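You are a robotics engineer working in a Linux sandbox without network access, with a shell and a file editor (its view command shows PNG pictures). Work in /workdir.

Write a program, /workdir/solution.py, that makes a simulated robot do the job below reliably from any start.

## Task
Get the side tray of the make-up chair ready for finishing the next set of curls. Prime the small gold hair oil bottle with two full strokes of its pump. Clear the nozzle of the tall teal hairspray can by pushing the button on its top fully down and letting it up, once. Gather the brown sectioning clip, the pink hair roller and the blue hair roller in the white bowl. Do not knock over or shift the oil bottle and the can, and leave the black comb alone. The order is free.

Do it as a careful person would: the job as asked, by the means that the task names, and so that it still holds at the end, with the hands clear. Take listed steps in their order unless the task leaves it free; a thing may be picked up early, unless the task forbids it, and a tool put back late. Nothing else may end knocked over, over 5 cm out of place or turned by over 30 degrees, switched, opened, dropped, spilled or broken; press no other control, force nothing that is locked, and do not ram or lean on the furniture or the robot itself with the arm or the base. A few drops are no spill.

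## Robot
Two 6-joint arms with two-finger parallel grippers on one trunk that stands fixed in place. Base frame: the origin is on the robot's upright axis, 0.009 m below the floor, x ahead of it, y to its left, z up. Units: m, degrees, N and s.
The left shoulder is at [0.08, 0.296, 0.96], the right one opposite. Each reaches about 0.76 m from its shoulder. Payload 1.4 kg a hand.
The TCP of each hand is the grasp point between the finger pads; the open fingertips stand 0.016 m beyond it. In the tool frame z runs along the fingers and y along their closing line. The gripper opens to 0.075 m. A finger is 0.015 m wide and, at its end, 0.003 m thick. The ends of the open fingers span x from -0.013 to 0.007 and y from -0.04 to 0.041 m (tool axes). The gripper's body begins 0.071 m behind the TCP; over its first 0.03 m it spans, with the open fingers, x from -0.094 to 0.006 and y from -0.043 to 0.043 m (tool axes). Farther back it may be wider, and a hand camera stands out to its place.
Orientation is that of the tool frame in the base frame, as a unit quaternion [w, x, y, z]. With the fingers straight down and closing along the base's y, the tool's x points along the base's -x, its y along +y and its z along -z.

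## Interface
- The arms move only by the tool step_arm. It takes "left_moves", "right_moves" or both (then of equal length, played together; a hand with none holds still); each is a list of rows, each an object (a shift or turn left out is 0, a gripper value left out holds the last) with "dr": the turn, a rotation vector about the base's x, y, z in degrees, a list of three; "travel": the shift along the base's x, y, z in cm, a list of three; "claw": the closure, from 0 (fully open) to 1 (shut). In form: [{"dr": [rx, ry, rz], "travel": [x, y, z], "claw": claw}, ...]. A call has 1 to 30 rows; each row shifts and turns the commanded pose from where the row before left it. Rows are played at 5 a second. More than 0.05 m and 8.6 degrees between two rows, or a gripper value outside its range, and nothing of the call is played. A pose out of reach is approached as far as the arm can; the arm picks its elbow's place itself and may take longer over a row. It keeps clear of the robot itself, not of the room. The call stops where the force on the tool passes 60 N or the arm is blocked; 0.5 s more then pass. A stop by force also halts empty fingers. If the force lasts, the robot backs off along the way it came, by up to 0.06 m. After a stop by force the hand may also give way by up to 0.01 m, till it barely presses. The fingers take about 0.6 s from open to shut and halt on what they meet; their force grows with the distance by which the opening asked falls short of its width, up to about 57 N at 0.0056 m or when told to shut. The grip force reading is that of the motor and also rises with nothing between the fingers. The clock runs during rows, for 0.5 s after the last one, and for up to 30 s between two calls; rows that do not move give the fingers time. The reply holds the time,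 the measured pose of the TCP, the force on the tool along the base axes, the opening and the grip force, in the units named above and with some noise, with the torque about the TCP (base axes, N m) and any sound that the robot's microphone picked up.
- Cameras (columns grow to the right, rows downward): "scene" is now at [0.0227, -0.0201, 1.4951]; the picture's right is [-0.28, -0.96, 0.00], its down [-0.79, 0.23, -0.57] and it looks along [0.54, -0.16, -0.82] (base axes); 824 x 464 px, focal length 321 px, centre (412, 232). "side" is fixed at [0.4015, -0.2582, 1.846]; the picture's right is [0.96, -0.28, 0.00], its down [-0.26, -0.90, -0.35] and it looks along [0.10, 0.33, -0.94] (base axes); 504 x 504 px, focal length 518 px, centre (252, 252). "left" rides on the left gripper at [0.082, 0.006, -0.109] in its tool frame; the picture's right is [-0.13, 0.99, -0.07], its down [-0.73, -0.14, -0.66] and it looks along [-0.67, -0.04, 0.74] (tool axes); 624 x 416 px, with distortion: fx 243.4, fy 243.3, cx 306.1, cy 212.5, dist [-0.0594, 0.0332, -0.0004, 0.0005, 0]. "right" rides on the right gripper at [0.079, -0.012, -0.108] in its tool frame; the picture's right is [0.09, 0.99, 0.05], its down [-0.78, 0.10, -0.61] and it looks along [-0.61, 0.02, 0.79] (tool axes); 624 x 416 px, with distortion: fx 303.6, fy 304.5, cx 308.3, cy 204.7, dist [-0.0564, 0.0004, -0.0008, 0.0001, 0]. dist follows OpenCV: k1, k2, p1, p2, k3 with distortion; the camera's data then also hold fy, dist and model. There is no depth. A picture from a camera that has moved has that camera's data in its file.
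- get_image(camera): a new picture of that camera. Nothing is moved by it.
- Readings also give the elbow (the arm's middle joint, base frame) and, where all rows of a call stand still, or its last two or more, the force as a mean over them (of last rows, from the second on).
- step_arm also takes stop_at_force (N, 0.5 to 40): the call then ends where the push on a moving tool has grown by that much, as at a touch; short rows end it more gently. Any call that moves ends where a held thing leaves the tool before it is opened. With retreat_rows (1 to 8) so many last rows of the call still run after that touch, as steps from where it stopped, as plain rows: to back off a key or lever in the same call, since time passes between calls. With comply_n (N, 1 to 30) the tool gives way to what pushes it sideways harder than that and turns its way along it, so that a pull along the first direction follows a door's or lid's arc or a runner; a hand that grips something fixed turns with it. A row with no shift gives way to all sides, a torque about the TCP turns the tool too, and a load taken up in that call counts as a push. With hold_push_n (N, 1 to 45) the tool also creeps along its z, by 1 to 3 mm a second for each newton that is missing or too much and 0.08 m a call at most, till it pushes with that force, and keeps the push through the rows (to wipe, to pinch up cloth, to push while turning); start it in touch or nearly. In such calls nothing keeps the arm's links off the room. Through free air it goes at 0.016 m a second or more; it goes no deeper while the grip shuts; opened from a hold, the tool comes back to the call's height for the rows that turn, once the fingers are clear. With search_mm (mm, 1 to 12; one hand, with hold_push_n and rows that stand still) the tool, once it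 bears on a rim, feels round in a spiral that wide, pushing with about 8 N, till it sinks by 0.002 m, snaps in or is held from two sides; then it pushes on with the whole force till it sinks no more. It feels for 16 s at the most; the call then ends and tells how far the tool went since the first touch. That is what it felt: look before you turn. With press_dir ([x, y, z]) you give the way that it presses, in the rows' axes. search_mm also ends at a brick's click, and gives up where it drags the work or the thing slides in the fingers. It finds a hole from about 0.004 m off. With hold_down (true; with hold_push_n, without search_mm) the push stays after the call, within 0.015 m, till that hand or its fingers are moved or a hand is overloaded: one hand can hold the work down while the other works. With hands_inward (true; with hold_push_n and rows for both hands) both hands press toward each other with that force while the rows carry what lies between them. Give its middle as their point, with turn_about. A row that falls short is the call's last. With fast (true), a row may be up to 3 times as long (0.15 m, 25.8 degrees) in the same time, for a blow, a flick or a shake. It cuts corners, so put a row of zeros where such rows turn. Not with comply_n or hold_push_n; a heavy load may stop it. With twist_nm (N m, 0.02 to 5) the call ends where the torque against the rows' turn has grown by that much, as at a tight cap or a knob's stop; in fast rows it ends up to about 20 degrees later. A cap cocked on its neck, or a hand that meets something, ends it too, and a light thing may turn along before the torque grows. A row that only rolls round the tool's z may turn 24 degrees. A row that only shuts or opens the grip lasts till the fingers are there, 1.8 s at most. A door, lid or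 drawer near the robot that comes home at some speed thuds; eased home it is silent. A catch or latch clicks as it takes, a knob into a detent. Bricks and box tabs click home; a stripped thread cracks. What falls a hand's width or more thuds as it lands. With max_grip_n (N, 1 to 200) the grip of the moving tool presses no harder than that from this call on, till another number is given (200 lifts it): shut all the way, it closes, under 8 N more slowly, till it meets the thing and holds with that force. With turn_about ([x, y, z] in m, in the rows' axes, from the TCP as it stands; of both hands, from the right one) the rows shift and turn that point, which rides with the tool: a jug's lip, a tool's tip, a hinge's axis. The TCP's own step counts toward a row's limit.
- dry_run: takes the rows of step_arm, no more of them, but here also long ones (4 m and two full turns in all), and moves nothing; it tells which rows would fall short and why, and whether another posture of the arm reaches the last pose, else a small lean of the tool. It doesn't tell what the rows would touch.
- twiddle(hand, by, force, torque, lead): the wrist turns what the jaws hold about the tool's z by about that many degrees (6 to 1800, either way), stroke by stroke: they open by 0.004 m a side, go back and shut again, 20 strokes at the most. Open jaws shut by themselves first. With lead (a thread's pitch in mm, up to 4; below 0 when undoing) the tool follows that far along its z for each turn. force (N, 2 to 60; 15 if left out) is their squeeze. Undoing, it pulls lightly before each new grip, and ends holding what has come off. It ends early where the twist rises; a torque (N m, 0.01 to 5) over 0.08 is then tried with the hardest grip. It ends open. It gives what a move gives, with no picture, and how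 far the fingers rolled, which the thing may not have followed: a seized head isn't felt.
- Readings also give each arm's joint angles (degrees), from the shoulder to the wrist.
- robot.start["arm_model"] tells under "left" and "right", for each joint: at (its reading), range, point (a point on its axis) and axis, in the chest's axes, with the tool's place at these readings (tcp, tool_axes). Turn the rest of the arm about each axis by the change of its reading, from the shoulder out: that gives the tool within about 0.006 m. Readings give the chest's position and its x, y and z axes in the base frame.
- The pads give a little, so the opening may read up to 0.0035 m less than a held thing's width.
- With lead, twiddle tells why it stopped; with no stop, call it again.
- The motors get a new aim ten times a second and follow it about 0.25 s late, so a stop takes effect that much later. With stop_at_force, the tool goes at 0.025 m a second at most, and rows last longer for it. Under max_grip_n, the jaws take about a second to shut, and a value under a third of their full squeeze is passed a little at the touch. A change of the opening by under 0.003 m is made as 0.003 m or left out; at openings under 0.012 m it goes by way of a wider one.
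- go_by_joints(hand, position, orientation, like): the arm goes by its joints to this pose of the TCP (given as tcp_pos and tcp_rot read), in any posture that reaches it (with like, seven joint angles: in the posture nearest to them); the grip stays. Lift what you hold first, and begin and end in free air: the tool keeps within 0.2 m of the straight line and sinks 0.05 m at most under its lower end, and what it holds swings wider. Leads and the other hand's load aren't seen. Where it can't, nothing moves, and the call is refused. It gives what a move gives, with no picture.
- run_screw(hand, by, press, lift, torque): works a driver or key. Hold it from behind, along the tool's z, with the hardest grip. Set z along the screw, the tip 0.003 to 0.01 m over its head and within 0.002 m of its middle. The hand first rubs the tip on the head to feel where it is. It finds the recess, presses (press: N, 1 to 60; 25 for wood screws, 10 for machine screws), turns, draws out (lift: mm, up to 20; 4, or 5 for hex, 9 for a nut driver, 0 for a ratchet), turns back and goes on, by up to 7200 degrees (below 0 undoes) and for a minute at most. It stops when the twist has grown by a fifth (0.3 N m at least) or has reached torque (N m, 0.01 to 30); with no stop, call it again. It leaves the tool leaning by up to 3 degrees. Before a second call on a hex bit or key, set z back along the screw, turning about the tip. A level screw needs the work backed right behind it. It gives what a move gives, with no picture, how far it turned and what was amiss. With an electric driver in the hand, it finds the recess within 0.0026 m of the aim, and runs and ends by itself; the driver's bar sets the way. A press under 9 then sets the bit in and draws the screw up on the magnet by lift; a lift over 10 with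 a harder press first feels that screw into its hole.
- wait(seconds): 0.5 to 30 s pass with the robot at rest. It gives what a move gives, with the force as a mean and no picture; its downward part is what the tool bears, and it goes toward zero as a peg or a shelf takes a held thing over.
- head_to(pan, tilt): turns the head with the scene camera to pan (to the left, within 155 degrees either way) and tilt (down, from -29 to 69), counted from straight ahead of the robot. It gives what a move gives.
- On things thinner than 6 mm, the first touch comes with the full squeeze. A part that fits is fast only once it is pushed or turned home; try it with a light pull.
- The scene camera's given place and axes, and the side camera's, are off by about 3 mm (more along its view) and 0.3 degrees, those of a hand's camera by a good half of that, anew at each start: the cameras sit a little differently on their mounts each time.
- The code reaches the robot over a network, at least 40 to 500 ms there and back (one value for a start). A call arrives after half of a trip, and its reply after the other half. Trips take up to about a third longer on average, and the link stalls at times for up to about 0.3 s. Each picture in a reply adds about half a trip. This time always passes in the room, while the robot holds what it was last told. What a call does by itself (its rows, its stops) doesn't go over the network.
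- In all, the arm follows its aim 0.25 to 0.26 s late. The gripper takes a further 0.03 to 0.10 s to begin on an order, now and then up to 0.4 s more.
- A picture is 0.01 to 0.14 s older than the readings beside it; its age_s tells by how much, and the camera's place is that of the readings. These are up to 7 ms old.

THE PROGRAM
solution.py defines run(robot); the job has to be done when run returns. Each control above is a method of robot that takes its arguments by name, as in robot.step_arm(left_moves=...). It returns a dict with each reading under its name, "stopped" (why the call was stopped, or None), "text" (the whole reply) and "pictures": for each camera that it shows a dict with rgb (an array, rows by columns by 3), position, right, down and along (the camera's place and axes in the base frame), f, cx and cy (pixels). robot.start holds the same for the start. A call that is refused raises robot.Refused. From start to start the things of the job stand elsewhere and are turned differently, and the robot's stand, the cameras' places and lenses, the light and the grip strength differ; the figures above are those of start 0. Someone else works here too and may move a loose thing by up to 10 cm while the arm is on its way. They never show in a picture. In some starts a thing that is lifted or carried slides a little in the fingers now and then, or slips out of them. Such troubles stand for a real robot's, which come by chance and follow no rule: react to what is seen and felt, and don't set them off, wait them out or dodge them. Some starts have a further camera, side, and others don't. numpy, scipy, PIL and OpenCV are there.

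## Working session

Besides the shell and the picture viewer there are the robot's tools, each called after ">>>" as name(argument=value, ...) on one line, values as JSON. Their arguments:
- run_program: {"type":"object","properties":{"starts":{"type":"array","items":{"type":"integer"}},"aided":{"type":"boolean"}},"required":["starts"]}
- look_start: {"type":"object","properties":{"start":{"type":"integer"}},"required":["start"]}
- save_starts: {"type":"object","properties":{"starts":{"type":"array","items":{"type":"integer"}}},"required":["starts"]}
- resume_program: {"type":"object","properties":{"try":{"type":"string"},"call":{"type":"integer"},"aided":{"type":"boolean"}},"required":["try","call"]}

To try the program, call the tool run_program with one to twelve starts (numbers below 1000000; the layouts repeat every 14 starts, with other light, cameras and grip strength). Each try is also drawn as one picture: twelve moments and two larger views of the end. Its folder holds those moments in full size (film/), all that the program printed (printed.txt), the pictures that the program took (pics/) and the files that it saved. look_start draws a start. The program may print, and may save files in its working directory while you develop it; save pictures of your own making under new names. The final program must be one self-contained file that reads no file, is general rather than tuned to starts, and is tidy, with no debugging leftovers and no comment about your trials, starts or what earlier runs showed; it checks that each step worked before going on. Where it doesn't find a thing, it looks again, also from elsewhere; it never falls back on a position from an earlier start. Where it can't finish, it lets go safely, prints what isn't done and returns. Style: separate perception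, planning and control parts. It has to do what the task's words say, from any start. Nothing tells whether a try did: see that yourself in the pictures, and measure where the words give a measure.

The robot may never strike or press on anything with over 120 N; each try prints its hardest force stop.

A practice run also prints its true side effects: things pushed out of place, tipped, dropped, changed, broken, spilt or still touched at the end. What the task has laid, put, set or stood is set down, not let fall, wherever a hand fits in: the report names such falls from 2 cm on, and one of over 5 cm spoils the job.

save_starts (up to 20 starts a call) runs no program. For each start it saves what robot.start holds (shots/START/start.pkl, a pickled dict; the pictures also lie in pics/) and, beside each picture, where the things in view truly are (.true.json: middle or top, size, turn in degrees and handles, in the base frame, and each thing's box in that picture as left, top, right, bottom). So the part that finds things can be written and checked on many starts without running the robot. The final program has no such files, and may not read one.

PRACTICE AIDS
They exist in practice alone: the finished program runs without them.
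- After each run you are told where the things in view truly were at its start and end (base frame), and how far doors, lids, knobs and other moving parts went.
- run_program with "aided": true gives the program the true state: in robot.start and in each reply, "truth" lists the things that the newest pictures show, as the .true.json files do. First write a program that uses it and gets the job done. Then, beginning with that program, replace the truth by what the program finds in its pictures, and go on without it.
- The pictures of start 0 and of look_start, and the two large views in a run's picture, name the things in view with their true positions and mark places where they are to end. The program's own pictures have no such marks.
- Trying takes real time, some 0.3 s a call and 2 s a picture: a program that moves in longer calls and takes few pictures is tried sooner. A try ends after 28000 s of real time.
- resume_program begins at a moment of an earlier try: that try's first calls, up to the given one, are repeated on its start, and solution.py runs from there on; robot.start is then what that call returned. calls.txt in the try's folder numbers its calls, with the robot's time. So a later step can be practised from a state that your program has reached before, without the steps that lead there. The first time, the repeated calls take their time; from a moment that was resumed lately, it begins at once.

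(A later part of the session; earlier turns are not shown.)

```bash
cd /workdir && ls && cat build.sh && wc -l src/*.py exp/dev.py && cat src/00_head.py src/10_shapes.py
```

```text
build.sh
common.py
exp
fit0.py
kin0.py
lst.py
mont.py
pics
runs
shots
sol.py
soldev.py
solution.py
src
start0
t1.py
t10.py
t11.py
t12.py
t13.py
t14.py
t2.py
t3.py
t4.py
t5.py
t6.py
t7.py
t8.py
t9.py
v
#!/bin/bash
cd /workdir; cat src/*.py > sol.py; cat sol.py exp/dev.py > soldev.py
if [ "$1" = final ]; then cp sol.py solution.py; else cp soldev.py solution.py; fi
  124 src/00_head.py
  214 src/10_shapes.py
  106 src/12_arm_model.py
  322 src/20_vision.py
  158 src/25_scene.py
  208 src/30_planning.py
  140 src/40_control.py
  285 src/50_task.py
   59 exp/dev.py
 1616 total
"""Readies the side tray of the make-up chair.

Gives the oil bottle's pump two full strokes, pushes the hairspray button down once and
gathers both hair rollers and the sectioning clip in the bowl.

The parts of this file, in order: geometry, shapes, perception, planning, control, task.
Lengths are in metres and angles in radians, in the base frame unless said otherwise.
"""

import copy
from collections import namedtuple
from dataclasses import dataclass, replace

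import cv2
import numpy as np
from scipy.linalg import block_diag
from scipy.spatial.transform import Rotation

# ======================================================================================
# Geometry
# ======================================================================================

DEG = np.pi / 180
EX, EY, UP = np.eye(3)


def norm(vectors):
    return np.linalg.norm(vectors, axis=-1)


def unit(vectors):
    return vectors / np.maximum(norm(vectors), 1e-12)[..., None]


def dot(a, b):
    return (a * b).sum(-1)


def xyz(x, y, z):
    return np.stack(np.broadcast_arrays(x, y, z), -1).astype(float)


def heading(angle):
    return xyz(np.cos(angle), np.sin(angle), 0)


def bearing(vectors):
    return np.arctan2(vectors[..., 1], vectors[..., 0])


def ramp(value, zero, one):
    return np.clip((value - zero) / (one - zero), 0, 1)


def turn(axis, angle):
    """Rotation matrices about one unit axis, for any array of angles."""
    cross = np.cross(np.eye(3), axis)
    angle = np.asarray(angle, float)[..., None, None]
    return np.eye(3) + np.sin(angle) * cross + (1 - np.cos(angle)) * (cross @ cross)


def inverse(rotations):
    return np.swapaxes(rotations, -1, -2)


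def rotate(rotations, vectors):
    return (rotations @ vectors[..., None])[..., 0]


def rotation_vector(rotations):
    return Rotation.from_matrix(rotations).as_rotvec()


def combinations(*values):
    """One flat array for each argument; together they run through all combinations."""
    return [grid.ravel() for grid in np.meshgrid(*values, indexing="ij")]


def along_lines(corners, spacing):
    """Evenly spaced points on a polyline, and its direction at each."""
    corners = np.asarray(corners, float)
    points, tangents = [], []
    for a, b in zip(corners[:-1], corners[1:]):
        count = max(1, round(norm(b - a) / spacing))
        points.append(a + np.outer((np.arange(count) + 0.5) / count, b - a))
        tangents.append(np.tile(unit(b - a), (count, 1)))
    return np.vstack(points), np.vstack(tangents)


def segment_distance(points, a, b):
    share = np.clip((points - a) @ (b - a) / max((b - a) @ (b - a), 1e-12), 0, 1)
    return norm(points - a - share[..., None] * (b - a))


def box_distance(points, half_size):
    """Signed distance from a box around the origin, in any number of dimensions."""
    excess = np.abs(points) - half_size
    return norm(np.maximum(excess, 0)) + np.minimum(excess.max(-1), 0)


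class Pose(namedtuple("Pose", "position rotation")):
    """The place and the turn of a frame, or an array of many."""

    def to_base(self, points):
        return self.position[..., None, :] + points @ inverse(self.rotation)

    def to_own(self, points):
        return (points - self.position[..., None, :]) @ self.rotation

    def shifted(self, shift):
        return Pose(self.position + shift, self.rotation)

    def carrying(self, other):
        """The pose of something that has the other pose within this frame."""
        return Pose(self.position + rotate(self.rotation, other.position),
                    self.rotation @ other.rotation)

    def inverted(self):
        return Pose(-rotate(inverse(self.rotation), self.position), inverse(self.rotation))

    def pick(self, index):
        return Pose(self.position[index], self.rotation[index])


# ======================================================================================
# Shapes: what the things look like, each in its own frame
# ======================================================================================

Outline = namedtuple("Outline", "points tangents visible")


class Wire:
    """Lines that look the same from everywhere."""

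    def __init__(self, points, tangents):
        self.points, self.tangents = points, tangents

    def outline(self, eye):
        return Outline(self.points, self.tangents, np.ones(len(self.points), bool))

    def hides(self, points, eye):
        return np.zeros(points.shape[:-1], bool)


class Prism(Wire):
    """An anticlockwise polygon, drawn out along z."""

    def __init__(self, corners, height, spacing):
        points, tangents = along_lines([(x, y, 0) for x, y in corners + corners[:1]], spacing)
        super().__init__(np.vstack([points + UP * height / 2, points - UP * height / 2]),
                         np.vstack([tangents, tangents]))

    def outline(self, eye):
        facing = dot(np.cross(self.tangents, UP), unit(eye[..., None, :] - self.points)) > 0.1
        return Outline(self.points, self.tangents, facing | (self.points[:, 2] > 0))


class Turned:
    """A solid of revolution.

    Each row of the profile holds a radius, its place along the axis, the number of outline
    points on that circle, and their number on the wall from there to the next row.
    """

    def __init__(self, profile, axes=np.eye(3)):
        self.radii, self.levels, on_circle, on_wall = np.array(profile).T
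        self.axes = axes
        walls, circles = [], []
        for i, (radius, level) in enumerate(zip(self.radii, self.levels)):
            for k in range(int(on_circle[i])):
                circles.append((radius, level, 2 * np.pi * (k + 0.5) / on_circle[i]))
            for k in range(int(on_wall[i])):
                wider, higher = self.radii[i + 1] - radius, self.levels[i + 1] - level
                share = (k + 0.5) / on_wall[i]
                walls += [(radius + share * wider, level + share * higher, wider / higher, side)
                          for side in (-1, 1)]
        self.walls, self.circles = np.array(walls).T, np.array(circles).T

    def outline(self, eye):
        local = (eye @ self.axes)[..., None, :]
        radius, level, slope, side = self.walls
        cosine = (radius + slope * (local[..., 2] - level)) / norm(local[..., :2])
        out = heading(bearing(local) + side * np.arccos(np.clip(cosine, -1, 1)))
        points = [out * radius[:, None] + np.outer(level, UP)]
        tangents = [out * slope[:, None] + UP]
        radius, level, angle = self.circles
        out = heading(bearing(local) + angle)
        points.append(out * radius[:, None] + np.outer(level, UP))
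        tangents.append(np.cross(UP, out))
        exists = np.concatenate([np.abs(cosine) < 0.99, np.ones(out.shape[:-1], bool)], -1)
        points = np.concatenate(points, -2) @ self.axes.T
        tangents = np.concatenate(tangents, -2) @ self.axes.T
        return Outline(points, tangents, exists & ~self.hides(points, eye))

    def hides(self, points, eye):
        sight = unit(eye[..., None, :] - points) @ self.axes
        points = points @ self.axes
        hidden = np.zeros(sight.shape[:-1], bool)
        for distance in np.geomspace(0.002, 0.25, 20):
            probe = points + distance * sight
            radius = np.interp(probe[..., 2], self.levels, self.radii, 0, 0)
            hidden |= np.hypot(probe[..., 0], probe[..., 1]) < radius - 0.0002
        return hidden


@dataclass(frozen=True, eq=False)
class Kind:
    """What is known of a thing before it is seen."""

    name: str
    shape: object
    tint: tuple = None          # its colour, as log(red / green) and log(blue / green)
    tinted: np.ndarray = None   # points that show in that colour; white if there is none
    rods: tuple = ()            # capsules (end, end, radius) that enclose it
    lift: float = 0.0           # height of its frame over what it rests on
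    yaws: tuple = (0.0,)        # turns that have to be tried in a search
    width: float = 0.0          # between the fingers
    bright_line: bool = False   # its outline is a bright line instead of an edge


TRAY_HALF = np.array([0.245, 0.130])
TRAY_CORNER = 0.031
TRAY_WALL = 0.0235
TRAY_HEIGHTS = np.arange(0.68, 0.89, 0.02)
# The chair's side next to the tray, as capsules in the tray's frame, and its backrest.
ARMREST = ((-0.165, 0.151, 0.134), (0.205, 0.151, 0.226), 0.024)
BACK_POST = ((-0.271, 0.151, 0.25), (-0.28, 0.151, 0.45), 0.024)
CHAIR_RODS = (ARMREST, BACK_POST,
              ((-0.25, 0.151, 0.15), (-0.165, 0.151, 0.134), 0.022),
              ((-0.26, 0.151, -0.1), (-0.268, 0.151, 0.25), 0.026),
              ((0.205, 0.151, 0.226), (0.268, 0.151, 0.21), 0.022),
              ((0.272, 0.151, -0.1), (0.272, 0.151, 0.2), 0.022),
              ((-0.25, 0.146, 0.015), (0.25, 0.146, 0.015), 0.012))
BACKREST = ((-0.29, 0.43, 0.35), (0.03, 0.26, 0.12))
# The inside of the bowl, as heights by radius.
BOWL_RADII = np.array([0.0, 0.034, 0.045, 0.053, 0.060, 0.063, 0.065])
BOWL_HEIGHTS = np.array([0.006, 0.006, 0.011, 0.018, 0.031, 0.045, 0.060])


def tray_rim():
    corners = []
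    for quarter, signs in enumerate([(1, 1), (-1, 1), (-1, -1), (1, -1)]):
        centre = np.append((TRAY_HALF - TRAY_CORNER) * signs, TRAY_WALL)
        angles = (quarter + np.linspace(0, 1, 7)) * np.pi / 2
        corners.extend(centre + TRAY_CORNER * heading(angles))
    return Wire(*along_lines(corners + corners[:1], 0.009))


def roller(name, radius, tint):
    half = 0.0315
    shape = Turned([(radius, -half, 14, 10), (radius, half, 14, 0)], turn(EY, np.pi / 2))
    tinted = xyz(*combinations(np.linspace(-0.026, 0.026, 5), [-0.6 * radius, 0.6 * radius], [0]))
    rods = (((radius / 2 - half, 0, 0), (half - radius / 2, 0, 0), radius + 0.001),)
    return Kind(name, shape, tint, tinted, rods, lift=radius + 0.001,
                yaws=tuple(np.arange(0, 180, 15) * DEG), width=2 * radius + 0.002)


def sectioning_clip():
    half = [(-0.0535, -0.0028), (0.019, -0.0065), (0.0525, -0.0135), (0.0535, -0.0105),
            (0.024, -0.004)]
    shape = Prism(half + [(x, -y) for x, y in reversed(half)], 0.012, 0.008)
    plate = along_lines([(-0.05, 0.001, 0.006), (0.019, 0.005, 0.006), (0.052, 0.012, 0.006)],
                        0.008)[0]
    rods = (((-0.048, 0, 0), (0.02, 0, 0), 0.0065), ((0.02, 0, 0), (0.049, 0.008, 0), 0.0065),
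            ((0.02, 0, 0), (0.049, -0.008, 0), 0.0065))
    return Kind("brown sectioning clip", shape, (0.12, -0.05),
                np.vstack([plate, plate * (1, -1, 1)]), rods, lift=0.0065,
                yaws=tuple(np.arange(0, 360, 6) * DEG), width=0.011)


TRAY = Kind("tray", tray_rim(), rods=CHAIR_RODS, bright_line=True)
BLUE_ROLLER = roller("blue hair roller", 0.0165, (-0.25, 0.09))
PINK_ROLLER = roller("pink hair roller", 0.0125, (0.25, 0.09))
CLIP = sectioning_clip()
BOWL = Kind("white bowl",
            Turned([(0.036, 0, 0, 2), (0.056, 0.015, 0, 4), (0.063, 0.03, 0, 4),
                    (0.066, 0.045, 0, 2), (0.068, 0.0595, 44, 0)]),
            tinted=0.05 * heading(np.arange(16) * np.pi / 8) + 0.05 * UP)
CAN = Kind("teal hairspray can",
           Turned([(0.0274, 0, 16, 16), (0.0274, 0.2, 0, 2), (0.0262, 0.207, 0, 2),
                   (0.0214, 0.215, 0, 2), (0.0155, 0.2214, 0, 0), (0.017, 0.2215, 16, 2),
                   (0.017, 0.227, 16, 0), (0.0095, 0.2271, 0, 5), (0.0087, 0.2458, 12, 0)]),
           (-0.15, 0.0), xyz(0, 0, np.linspace(0.09, 0.2, 12)),
           (((0, 0, 0), (0, 0, 0.2), 0.028), ((0, 0, 0.2), (0, 0, 0.237), 0.011)))
BOTTLE = Kind("gold hair oil bottle",
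              Turned([(0.023, 0, 16, 10), (0.0206, 0.0905, 12, 0), (0.0136, 0.094, 14, 6),
                      (0.0136, 0.1165, 20, 0), (0.0079, 0.1166, 0, 6), (0.0077, 0.140, 14, 0)]),
              (0.09, -0.16), xyz(0, 0, np.linspace(0.01, 0.12, 12)),
              (((0, 0, 0), (0, 0, 0.085), 0.024), ((0, 0, 0.09), (0, 0, 0.127), 0.015)))
STANDING = (CAN, BOTTLE, BOWL)
LOOSE = (BLUE_ROLLER, PINK_ROLLER, CLIP)


@dataclass(frozen=True)
class Plunger:
    """The part on top of a bottle or can that is pushed down."""

    name: str
    kind: Kind
    top: float          # its height at rest
    stroke: float
    strokes: int        # how many the task asks for
    tilt: float         # the tool's tilt that suits it best
    force_step: float   # N by which the push grows between two looks
    most_force: float


PUMP = Plunger("oil pump", BOTTLE, top=0.140, stroke=0.007, strokes=2, tilt=15 * DEG,
               force_step=4.0, most_force=46.0)
BUTTON = Plunger("hairspray button", CAN, top=0.2458, stroke=0.003, strokes=1, tilt=70 * DEG,
                 force_step=3.5, most_force=16.0)


@dataclass(frozen=True, eq=False)
class Thing:
    """A kind of thing at a place. Position and yaw may be arrays of many places."""

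    kind: Kind
    position: np.ndarray
    yaw: float = 0.0
    scale: float = 1.0

    def to_base(self, points):
        return self.position[..., None, :] + self.scale * points @ inverse(turn(UP, self.yaw))

    def to_own(self, points):
        return rotate(turn(UP, -self.yaw), points - self.position) / self.scale

    def changed(self, change):
        """The thing after a change of x, y, z, yaw and scale."""
        return Thing(self.kind, self.position + change[:3], self.yaw + change[3],
                     self.scale + change[4])

    def rods(self):
        return [(*self.to_base(np.array([a, b])), radius * self.scale)
                for a, b, radius in self.kind.rods]
```

```bash
cd /workdir && cat src/12_arm_model.py src/20_vision.py
```

```text
# The arm's joints: swing, shoulder, elbow, wrist pitch, wrist yaw, roll. Each turns about its
# axis and carries a link to the next; the last link ends at the TCP.
ARM_BASES = {"left": np.array([0.06, 0.3, 0.96]), "right": np.array([0.06, -0.3, 0.96])}
JOINT_AXES = np.array([UP, EY, EY, EY, EX, UP])
LINKS = np.array([(0.02, 0, 0), (0, 0, 0.264), (-0.06, 0, 0.245), (0, 0, 0.074), (0, 0, 0),
                  (0.044, 0, 0.1663)])
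JOINT_LOW = np.array([-120, -80, 36, -82, -80, -112]) * DEG
JOINT_HIGH = np.array([120, 110, 160, 82, 80, 112]) * DEG
JOINT_RESERVE = np.array([5, 5, 12, 5, 5, 5]) * DEG     # beyond these limits, for corrections
ROBOT_PLATE = ((0.04, 0, 0.86), (0.13, 0.46, 0.035))    # middle and half size


def chain(side, joints):
    """The places of the six joints and the TCP, and the frame that follows each joint."""
    places = [np.broadcast_to(ARM_BASES[side], joints.shape[:-1] + (3,))]
    frames = [np.eye(3)]
    for i, (axis, link) in enumerate(zip(JOINT_AXES, LINKS)):
        frames.append(frames[-1] @ turn(axis, joints[..., i]))
        places.append(places[-1] + frames[-1] @ link)
    return np.stack(places, -2), np.stack(frames[1:], -3)


def pose_at(side, joints):
    places, frames = chain(side, joints)
    return Pose(places[..., -1, :], frames[..., -1, :, :])


def joints_at(side, pose):
    """The joints for a pose, elbow up. Out of reach, the elbow comes out beyond its limit."""
    wrist = pose.position - pose.rotation @ LINKS[5] - ARM_BASES[side]
    swing = bearing(wrist)
    local = turn(UP, -swing) @ pose.rotation
    pitch = np.arctan2(local[..., 0, 2], local[..., 2, 2]) % (2 * np.pi)
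    out = norm(wrist[..., :2]) - LINKS[0, 0] - LINKS[3, 2] * np.sin(pitch)
    up = wrist[..., 2] - LINKS[3, 2] * np.cos(pitch)
    upper, fore = norm(LINKS[1:3])
    cosine = (out ** 2 + up ** 2 - upper ** 2 - fore ** 2) / (2 * upper * fore)
    bend = np.arccos(np.clip(cosine, -1, 1))
    shoulder = np.arctan2(out, up) - np.arctan2(fore * np.sin(bend), upper + fore * np.cos(bend))
    elbow = bend - np.arctan2(LINKS[2, 0], LINKS[2, 2])
    return np.stack([swing, shoulder, elbow, pitch - shoulder - elbow,
                     -np.arcsin(np.clip(local[..., 1, 2], -1, 1)),
                     np.arctan2(local[..., 1, 0], local[..., 1, 1])], -1)


def levers(side, joints, point):
    """How a point of the tool frame moves with each joint: one row for each joint."""
    places, frames = chain(side, joints)
    return np.cross(rotate(frames, JOINT_AXES), places[-1] + frames[-1] @ point - places[:-1])


def tool_rotation(direction, tilt, roll=0.0):
    """Fingers that point down, swung forward by the tilt toward a compass direction."""
    return turn(UP, direction) @ turn(EY, np.pi - tilt) @ turn(UP, roll)


def beads(corners, radius, spacing):
    """Balls along a polyline, as rows of x, y, z and radius."""
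    centres = np.vstack([corners[0], along_lines(corners, spacing)[0]])
    return np.column_stack([centres, np.full(len(centres), radius)])


FULL_OPENING = 0.075
# A finger's parts are given for the one on the tool's +y side, with the gripper shut.
FINGER_END = xyz(*combinations([-0.005, 0.0062], [0, 0.003], [0.016]))
FINGER_EDGE = np.array([(0, 0.0294, -0.045), (0.004, 0.0093, -0.0084), (0.0062, 0.003, 0.016),
                        (0.0062, 0, 0.016), (-0.0049, 0, 0.016), (-0.0408, 0, -0.035)])
FINGER_HULL = np.array([(0.007, -0.001, 0.018), (0.007, 0.005, 0.018), (-0.01, -0.001, 0.016),
                        (-0.06, -0.001, -0.05), (-0.06, 0.034, -0.055), (0, 0.033, -0.043),
                        (0, 0.035, -0.075)])
PALM_HULL = xyz(*combinations([-0.05, 0.002], [-0.06, 0.06], [-0.058, -0.12]))
FINGER_BALLS = np.vstack([
    beads([(0.004, 0.001, 0.014), (0.002, 0.007, -0.008), (-0.002, 0.028, -0.046)], 0.0025, 0.008),
    beads([(-0.004, 0.001, 0.013), (-0.038, 0.005, -0.036), (-0.07, 0.008, -0.058)], 0.004, 0.012),
    beads([(-0.022, 0.01, -0.025), (-0.022, 0.024, -0.055)], 0.005, 0.012),
    beads([(-0.005, 0.024, -0.056), (-0.005, 0.024, -0.068), (-0.1, 0.018, -0.07)], 0.009, 0.016)])
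PALM_BALLS = np.vstack([
    beads([(-0.006, 0.038, -0.085), (-0.088, 0.036, -0.085), (-0.088, -0.036, -0.085),
           (-0.006, -0.038, -0.085), (-0.006, 0.038, -0.085)], 0.015, 0.02),
    beads([(-0.044, 0, -0.115), (-0.044, 0, -0.19)], 0.038, 0.03),
    beads([(0.01, 0, -0.118), (0.06, 0, -0.118)], 0.015, 0.025),
    (0.089, 0, -0.118, 0.028)])
LINK_BALLS = {1: beads([(0, 0, 0.264), (0, 0, 0.05)], 0.055, 0.06),
              2: beads([(-0.06, 0, 0), (-0.06, 0, 0.245)], 0.05, 0.05),
              3: beads([(-0.08, 0, 0.065), (-0.06, 0, 0.01), (0, 0, 0), (0, 0, 0.07)], 0.046, 0.04)}
NO_LOAD = np.empty((0, 4))


def both_fingers(rows, opening):
    """A finger's points or balls at this opening, and those of the other finger."""
    one, other = rows.copy(), rows.copy()
    one[:, 1] += opening / 2
    other[:, 1] = -one[:, 1]
    return one, other


def arm_balls(side, joints, opening, load=NO_LOAD):
    """Centres and radii of balls that stand for the arm, the hand and what it holds."""
    places, frames = chain(side, joints)
    hand = np.vstack([*both_fingers(FINGER_BALLS, opening), PALM_BALLS, load])
    groups = {**LINK_BALLS, 5: hand + (*LINKS[5], 0)}
    centres = [Pose(places[..., link, :], frames[..., link, :, :]).to_base(balls[:, :3])
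               for link, balls in groups.items()]
    return np.concatenate(centres, -2), np.vstack(list(groups.values()))[:, 3]


# ======================================================================================
# Perception: outlines of the known shapes are matched to the edges in a picture
# ======================================================================================

EDGE_STEP = 0.07        # change of log brightness per pixel that counts as half an edge
DIRECTIONS = 12
SEEN_SCORE = 0.5        # from this match score on, a thing counts as seen


def sample(image, pixels):
    flat = pixels.reshape(-1, pixels.shape[-2], 2).astype(np.float32)
    values = cv2.remap(image, flat, None, cv2.INTER_LINEAR, borderMode=cv2.BORDER_REPLICATE)
    return values.reshape(pixels.shape[:-1] + image.shape[2:])


def saturate(step):
    return step ** 2 / (step ** 2 + EDGE_STEP ** 2)


class View:
    """A picture with its camera. Pixels that show the robot are marked as covered."""

    def __init__(self, picture):
        self.rgb = np.asarray(picture["rgb"], np.float32)
        self.eye = np.array(picture["position"], float)
        axes = np.array([picture["right"], picture["down"], picture["along"]], float).T
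        self.axes = Rotation.from_matrix(axes).as_matrix()
        self.focal = np.array([picture["f"], picture.get("fy", picture["f"])])
        self.centre = np.array([picture["cx"], picture["cy"]]) - 0.5
        self.distortion = np.array(picture.get("dist", np.zeros(5)), float)
        self.tone = cv2.GaussianBlur(np.log(self.rgb + 30), (0, 0), 0.7)
        colour = np.log(cv2.GaussianBlur(self.rgb, (0, 0), 0.8) + 10)
        self.chroma = np.ascontiguousarray(colour[..., ::2] - colour[..., 1:2])
        self.brightness = colour.mean(-1)
        self.grey, self.dark = np.zeros(2), float(np.median(self.brightness))
        self.covered = np.ones(self.rgb.shape[:2], np.uint8)
        self.covered[3:-3, 3:-3] = 0
        self.edge_maps = {}

    def project(self, points):
        local = (points - self.eye) @ self.axes
        depth = np.maximum(local[..., 2], 1e-4)
        x, y = np.clip(local[..., 0] / depth, -3, 3), np.clip(local[..., 1] / depth, -3, 3)
        k1, k2, p1, p2, k3 = self.distortion
        square = np.minimum(x * x + y * y, 3)
        gain = 1 + square * (k1 + square * (k2 + square * k3))
        bent = [x * gain + 2 * p1 * x * y + p2 * (square + 2 * x * x),
                y * gain + 2 * p2 * x * y + p1 * (square + 2 * y * y)]
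        return np.stack(bent, -1) * self.focal + self.centre

    def project_lines(self, points, ahead):
        """The pixels of points on lines, and the lines' normals in the picture."""
        pixels = self.project(points)
        return pixels, unit(self.project(ahead) - pixels)[..., ::-1] * (1, -1)

    def placed(self, eye, axes):
        """The same picture with its camera thought elsewhere."""
        view = copy.copy(self)
        view.eye, view.axes = eye, axes
        return view

    def without(self, things):
        """The same picture with these things covered."""
        view = copy.copy(self)
        view.covered = self.covered.copy()
        for thing in things:
            view.cover_hull(thing.to_base(thing.kind.shape.outline(thing.to_own(self.eye)).points))
        return view

    def index(self, pixels):
        rows, columns = self.covered.shape
        whole = np.rint(pixels).astype(int)
        return np.clip(whole[..., 1], 0, rows - 1), np.clip(whole[..., 0], 0, columns - 1)

    def shows(self, pixels):
        return self.covered[self.index(pixels)] == 0

    def cover_hull(self, points):
        cv2.fillConvexPoly(self.covered, cv2.convexHull(self.project(points).astype(np.int32)), 1)

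    def cover_balls(self, centres, radii):
        around = unit(xyz(*combinations(*[(-1, 0, 1)] * 3)))
        for centre, radius in zip(centres, radii):
            if (centre - self.eye) @ self.axes[:, 2] > 1.5 * radius:
                self.cover_hull(centre + radius * around)

    def balance(self, tray):
        """Takes the tray's floor as the measure of grey and of dark."""
        x, y = combinations(np.linspace(-0.9, 0.9, 40), np.linspace(-0.85, 0.85, 20))
        pixels = self.project(tray.to_base(xyz(x * TRAY_HALF[0], y * TRAY_HALF[1], 0)))
        pixels = pixels[self.shows(pixels) & (sample(self.rgb, pixels).max(-1) < 225)]
        if len(pixels) > 60:
            self.grey = np.median(sample(self.chroma, pixels), 0)
            self.dark = np.percentile(sample(self.brightness, pixels), 30)

    def tinted(self, pixels, tint):
        """How far these pixels have the tint, from 0 to 1. No tint stands for white."""
        chroma = sample(self.chroma, pixels) - self.grey
        if tint is None:
            light = ramp(sample(self.brightness, pixels) - self.dark, 0.1, 0.5)
            return light * ramp(norm(chroma), 0.35, 0.2)
        tint = np.array(tint)
        strength = ramp(chroma @ tint / (tint @ tint), 0.15, 0.8)
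        return strength * ramp(unit(chroma) @ unit(tint), 0.65, 0.88)

    def edge_map(self, slack):
        """For each direction, how clear an edge there is within slack pixels."""
        if slack not in self.edge_maps:
            tone = cv2.GaussianBlur(self.tone, (0, 0), 0.3 + 0.2 * slack)
            across, down = (cv2.Sobel(tone, -1, *order, scale=1 / 8) for order in ((1, 0), (0, 1)))
            xx, xy, yy = dot(across, across), dot(across, down), dot(down, down)
            disc = cv2.getStructuringElement(cv2.MORPH_ELLIPSE, (2 * slack + 1,) * 2)
            clarity = saturate(np.sqrt(xx + yy) * (1 + 0.1 * slack))
            maps = []
            for cos, sin, _ in heading(np.arange(DIRECTIONS) * np.pi / DIRECTIONS).tolist():
                share = (cos * cos * xx + 2 * cos * sin * xy + sin * sin * yy) / (xx + yy + 1e-9)
                spread = cv2.dilate(clarity * ramp(share, 0.75, 0.95), disc)
                maps.append(cv2.GaussianBlur(spread, (0, 0), 0.3 + 0.4 * slack))
            self.edge_maps[slack] = np.stack(maps, -1)
        return self.edge_maps[slack]

    def edge_at(self, pixels, normals, slack):
        direction = np.rint(bearing(normals) * DIRECTIONS / np.pi).astype(int) % DIRECTIONS
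        return self.edge_map(slack)[(*self.index(pixels), direction)]

    def edges_across(self, pixels, normals, reach, bright_line):
        """The edges along each normal: their distances from the pixel and their clarity."""
        steps = np.arange(-reach - 2.5, reach + 2.6, 0.5)
        line = pixels[:, None] + steps[:, None] * normals[:, None]
        beside = normals[:, None, ::-1] * (1, -1)
        tone = sum(sample(self.tone, line + k * beside) for k in (-1, 0, 1)) / 3
        ridge = np.maximum(2 * tone[:, 4:-4] - tone[:, :-8] - tone[:, 8:], 0).mean(-1) / 4
        step = np.where(bright_line[:, None], ridge, norm(tone[:, 5:-3] - tone[:, 3:-5]))
        before, here, after = step[:, :-2], step[:, 1:-1], step[:, 2:]
        peak = (here > before) & (here >= after)
        fraction = peak * (before - after) / np.minimum(before - 2 * here + after, -1e-9)
        return steps[5:-5] + fraction / 4, peak * saturate(here)


def traced(view, thing, others=()):
    """A thing's outline: its own points, their pixels and normals, and which of them show."""
    points, tangents, visible = thing.kind.shape.outline(thing.to_own(view.eye))
    in_base = thing.to_base(points)
    pixels, normals = view.project_lines(in_base, thing.to_base(points + 1e-4 * tangents))
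    shown = visible & view.shows(pixels) & ~screened(view, in_base, thing, others)
    return points, pixels, normals, np.broadcast_to(visible, shown.shape), shown


def screened(view, points, thing, others):
    """Which points of a thing lie behind other things."""
    hidden = np.zeros(points.shape[:-1], bool)
    for other in others:
        if other.kind is not thing.kind:
            hidden |= other.kind.shape.hides(other.to_own(points), other.to_own(view.eye))
    return hidden


def edge_score(view, thing, others=(), slack=1):
    """How much of the outline lies on edges, and the share of it that is in view."""
    _, pixels, normals, visible, shown = traced(view, thing, others)
    found = (view.edge_at(pixels, normals, slack) * shown).sum(-1)
    count, full = shown.sum(-1), visible.sum(-1)
    return found / np.maximum(count, 0.5 * full), count / full


def tint_score(view, thing, others=()):
    points = thing.to_base(thing.kind.tinted)
    pixels = view.project(points)
    shown = view.shows(pixels) & ~screened(view, points, thing, others)
    found = (view.tinted(pixels, thing.kind.tint) * shown).sum(-1)
    return found / np.maximum(shown.sum(-1), 0.4 * shown.shape[-1])


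def match_score(view, thing, others=(), slack=1):
    edges = edge_score(view, thing, others, slack)[0]
    return edges ** 0.65 * (0.1 + 0.9 * tint_score(view, thing, others)) ** 0.35


Fit = namedtuple("Fit", "values covariance support")


def fit_outlines(arrange, covariance, widths, first=None, others=()):
    """Finds the values for which the outlines lie best on the picture's edges.

    arrange(values) gives the view and the things for some values, which are expected
    around zero with the given covariance. Edges attract over the given widths in turn.
    """
    root = np.linalg.cholesky(covariance)
    identity = np.eye(len(root))
    state = np.zeros(len(root)) if first is None else np.linalg.solve(root, first)
    information, support = identity, 0.0
    for width in widths:
        view, things = arrange(root @ state)
        traces = [traced(view, thing, [*things, *others]) for thing in things]
        own = [points[shown] for points, _, _, _, shown in traces]
        normals = np.vstack([normals[shown] for _, _, normals, _, shown in traces])
        if len(normals) < 8:
            break

        def pixels_for(trial):
            moved_view, moved = arrange(root @ trial)
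            return moved_view.project(np.vstack([t.to_base(p) for t, p in zip(moved, own)]))

        pixels = pixels_for(state)
        slopes = np.stack([dot(pixels_for(state + 0.01 * e) - pixels, normals) / 0.01
                           for e in identity], 1)
        lines = np.repeat([thing.kind.bright_line for thing in things], [len(p) for p in own])
        distances, clarity = view.edges_across(pixels, normals, int(3 * width + 2), lines)
        step = np.zeros(len(state))
        for _ in range(8):
            pull = clarity * np.exp(-0.5 * ((distances - (slopes @ step)[:, None]) / width) ** 2)
            total = pull.sum(1)
            goal = dot(pull, distances) / (total + 1e-9)
            trust = total / (total + 0.15) / (2 * width ** 2)
            information = slopes.T @ (slopes * trust[:, None]) + identity
            step = np.linalg.solve(information, slopes.T @ (trust * goal) - state)
        state = state + step
        support = np.minimum(total, 1).sum() - 0.5 * state @ state
    return Fit(root @ state, root @ np.linalg.inv(information) @ root.T, support)


def spread(*deviations):
    return np.diag(np.square(deviations))


def refine(view, thing, others=(), height_doubt=1e-5):
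    """The thing moved so that its outline fits the picture closely."""
    fit = fit_outlines(lambda change: (view, [thing.changed(change)]),
                       spread(0.006, 0.006, height_doubt, 0.15, 1e-5), (2, 1.4, 1, 0.8),
                       others=others)
    return thing.changed(fit.values)


def distinct_best(scores, places, apart, count):
    """Indices of the highest scores whose places lie at least so far apart."""
    scores, chosen = scores.astype(float), []
    while len(chosen) < count and np.isfinite(scores).any():
        chosen.append(int(scores.argmax()))
        scores[norm(places - places[chosen[-1]]) < apart] = -np.inf
    return chosen


def free_places(kind, tray, others):
    """The places on the tray, and in the bowl, where a thing of this kind could be."""
    x, y = combinations(*(np.arange(0.01 - half, half - 0.008, 0.005) for half in TRAY_HALF))
    places = tray.to_base(xyz(x, y, kind.lift))
    for other in others:
        if other.kind is BOWL:
            radii = norm((places - other.position)[:, :2])
            inside = places[(radii < 0.035) & (kind in LOOSE)]
            places = np.vstack([places[radii > 0.055], inside + 0.008 * UP, inside + 0.025 * UP])
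    for a, b, radius in (rod for other in others for rod in other.rods()):
        places = places[segment_distance(places, a, b) > radius]
    return places


def search_tray(view, kind, tray, others):
    """Tries every free place; gives the best match for a kind and its score."""
    places = free_places(kind, tray, others)
    slack = int(np.clip(round(0.0025 * view.focal[0] / (view.eye[2] - tray.position[2])), 1, 4))
    index, yaws = combinations(np.arange(len(places)), kind.yaws)
    places, rest = places[index], view.without([t for t in others if t.kind is not BOWL])
    batches = np.array_split(np.arange(len(index)), len(index) // 5000 + 1)
    scores = np.concatenate([match_score(rest, Thing(kind, places[b], yaws[b]), slack=slack)
                             for b in batches])
    poses = np.hstack([places, 0.02 * heading(yaws)])
    raised = places[:, 2] > tray.position[2] + kind.lift + 0.002
    found = [refine(view, Thing(kind, places[i], yaws[i]), others, 0.006 if raised[i] else 1e-5)
             for i in distinct_best(scores, poses, 0.009, 8)]
    scores = [match_score(view, thing, others) for thing in found]
    return found[int(np.argmax(scores))], max(scores)


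def rim_candidates(view):
    """Places where bright lines, seen as from above, run like the tray's rim."""
    cell, corner, size = 0.005, np.array([-0.1, -0.9]), 115
    light = view.tone.mean(-1)
    lines = saturate(np.maximum(light - cv2.GaussianBlur(light, (0, 0), 2), 0) / 2)
    x, y = np.meshgrid(corner[0] + np.arange(520) * cell / 2, corner[1] + np.arange(720) * cell / 2)
    yaws = np.arange(0, 180, 2) * DEG
    stencils = np.zeros((len(yaws), size, size), np.float32)
    for stencil, yaw in zip(stencils, yaws):
        rim = (TRAY.shape.points @ turn(UP, yaw).T)[:, :2] / cell + size // 2
        cv2.polylines(stencil, [np.rint(rim).astype(np.int32)], True, 1)
        stencil /= stencil.sum()
    found = []
    for height in TRAY_HEIGHTS:
        pixels = view.project(xyz(x, y, height + TRAY_WALL))
        plan = cv2.GaussianBlur(sample(lines, pixels) * view.shows(pixels), (0, 0), 1.5)[::2, ::2]
        plan = plan - cv2.GaussianBlur(plan, (0, 0), 3)
        for stencil, yaw in zip(stencils, yaws):
            _, score, _, at = cv2.minMaxLoc(cv2.matchTemplate(plan, stencil, cv2.TM_CCORR))
            found.append((score, *(corner + (np.array(at) + size // 2) * cell), height, yaw))
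    found = np.array(found)
    return [Thing(TRAY, found[i, 1:4], found[i, 4])
            for i in distinct_best(found[:, 0], found[:, 1:4], 0.015, 5)]


def chair_score(view, tray):
    """How well the chair's armrest and back post show where this tray implies them."""
    scores = []
    for a, b, radius in tray.rods()[:2]:
        points, tangents = along_lines([a, b], 0.01)
        for side in (-radius, radius):
            edge = points + side * unit(np.cross(tangents, view.eye - points))
            scores.append(view.edge_at(*view.project_lines(edge, edge + 1e-4 * tangents), 3).mean())
    return np.mean(scores)


def find_tray(view):
    """The tray, with its y axis toward the chair, or None."""
    doubt = spread(0.02, 0.02, 0.02, 0.05, 1e-5)
    fits = [(fit_outlines(lambda change: (view, [guess.changed(change)]), doubt,
                          (2.5, 1.8, 1.2, 0.8, 0.6)), guess) for guess in rim_candidates(view)]
    fit, guess = max(fits, key=lambda pair: pair[0].support)
    if fit.support < 0.35 * len(TRAY.shape.points):
        return None
    tray = guess.changed(fit.values)
    return max((tray, replace(tray, yaw=tray.yaw - np.pi)),
               key=lambda way: chair_score(view, way) + 0.2 * (way.to_own(view.eye)[1] < 0))
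```

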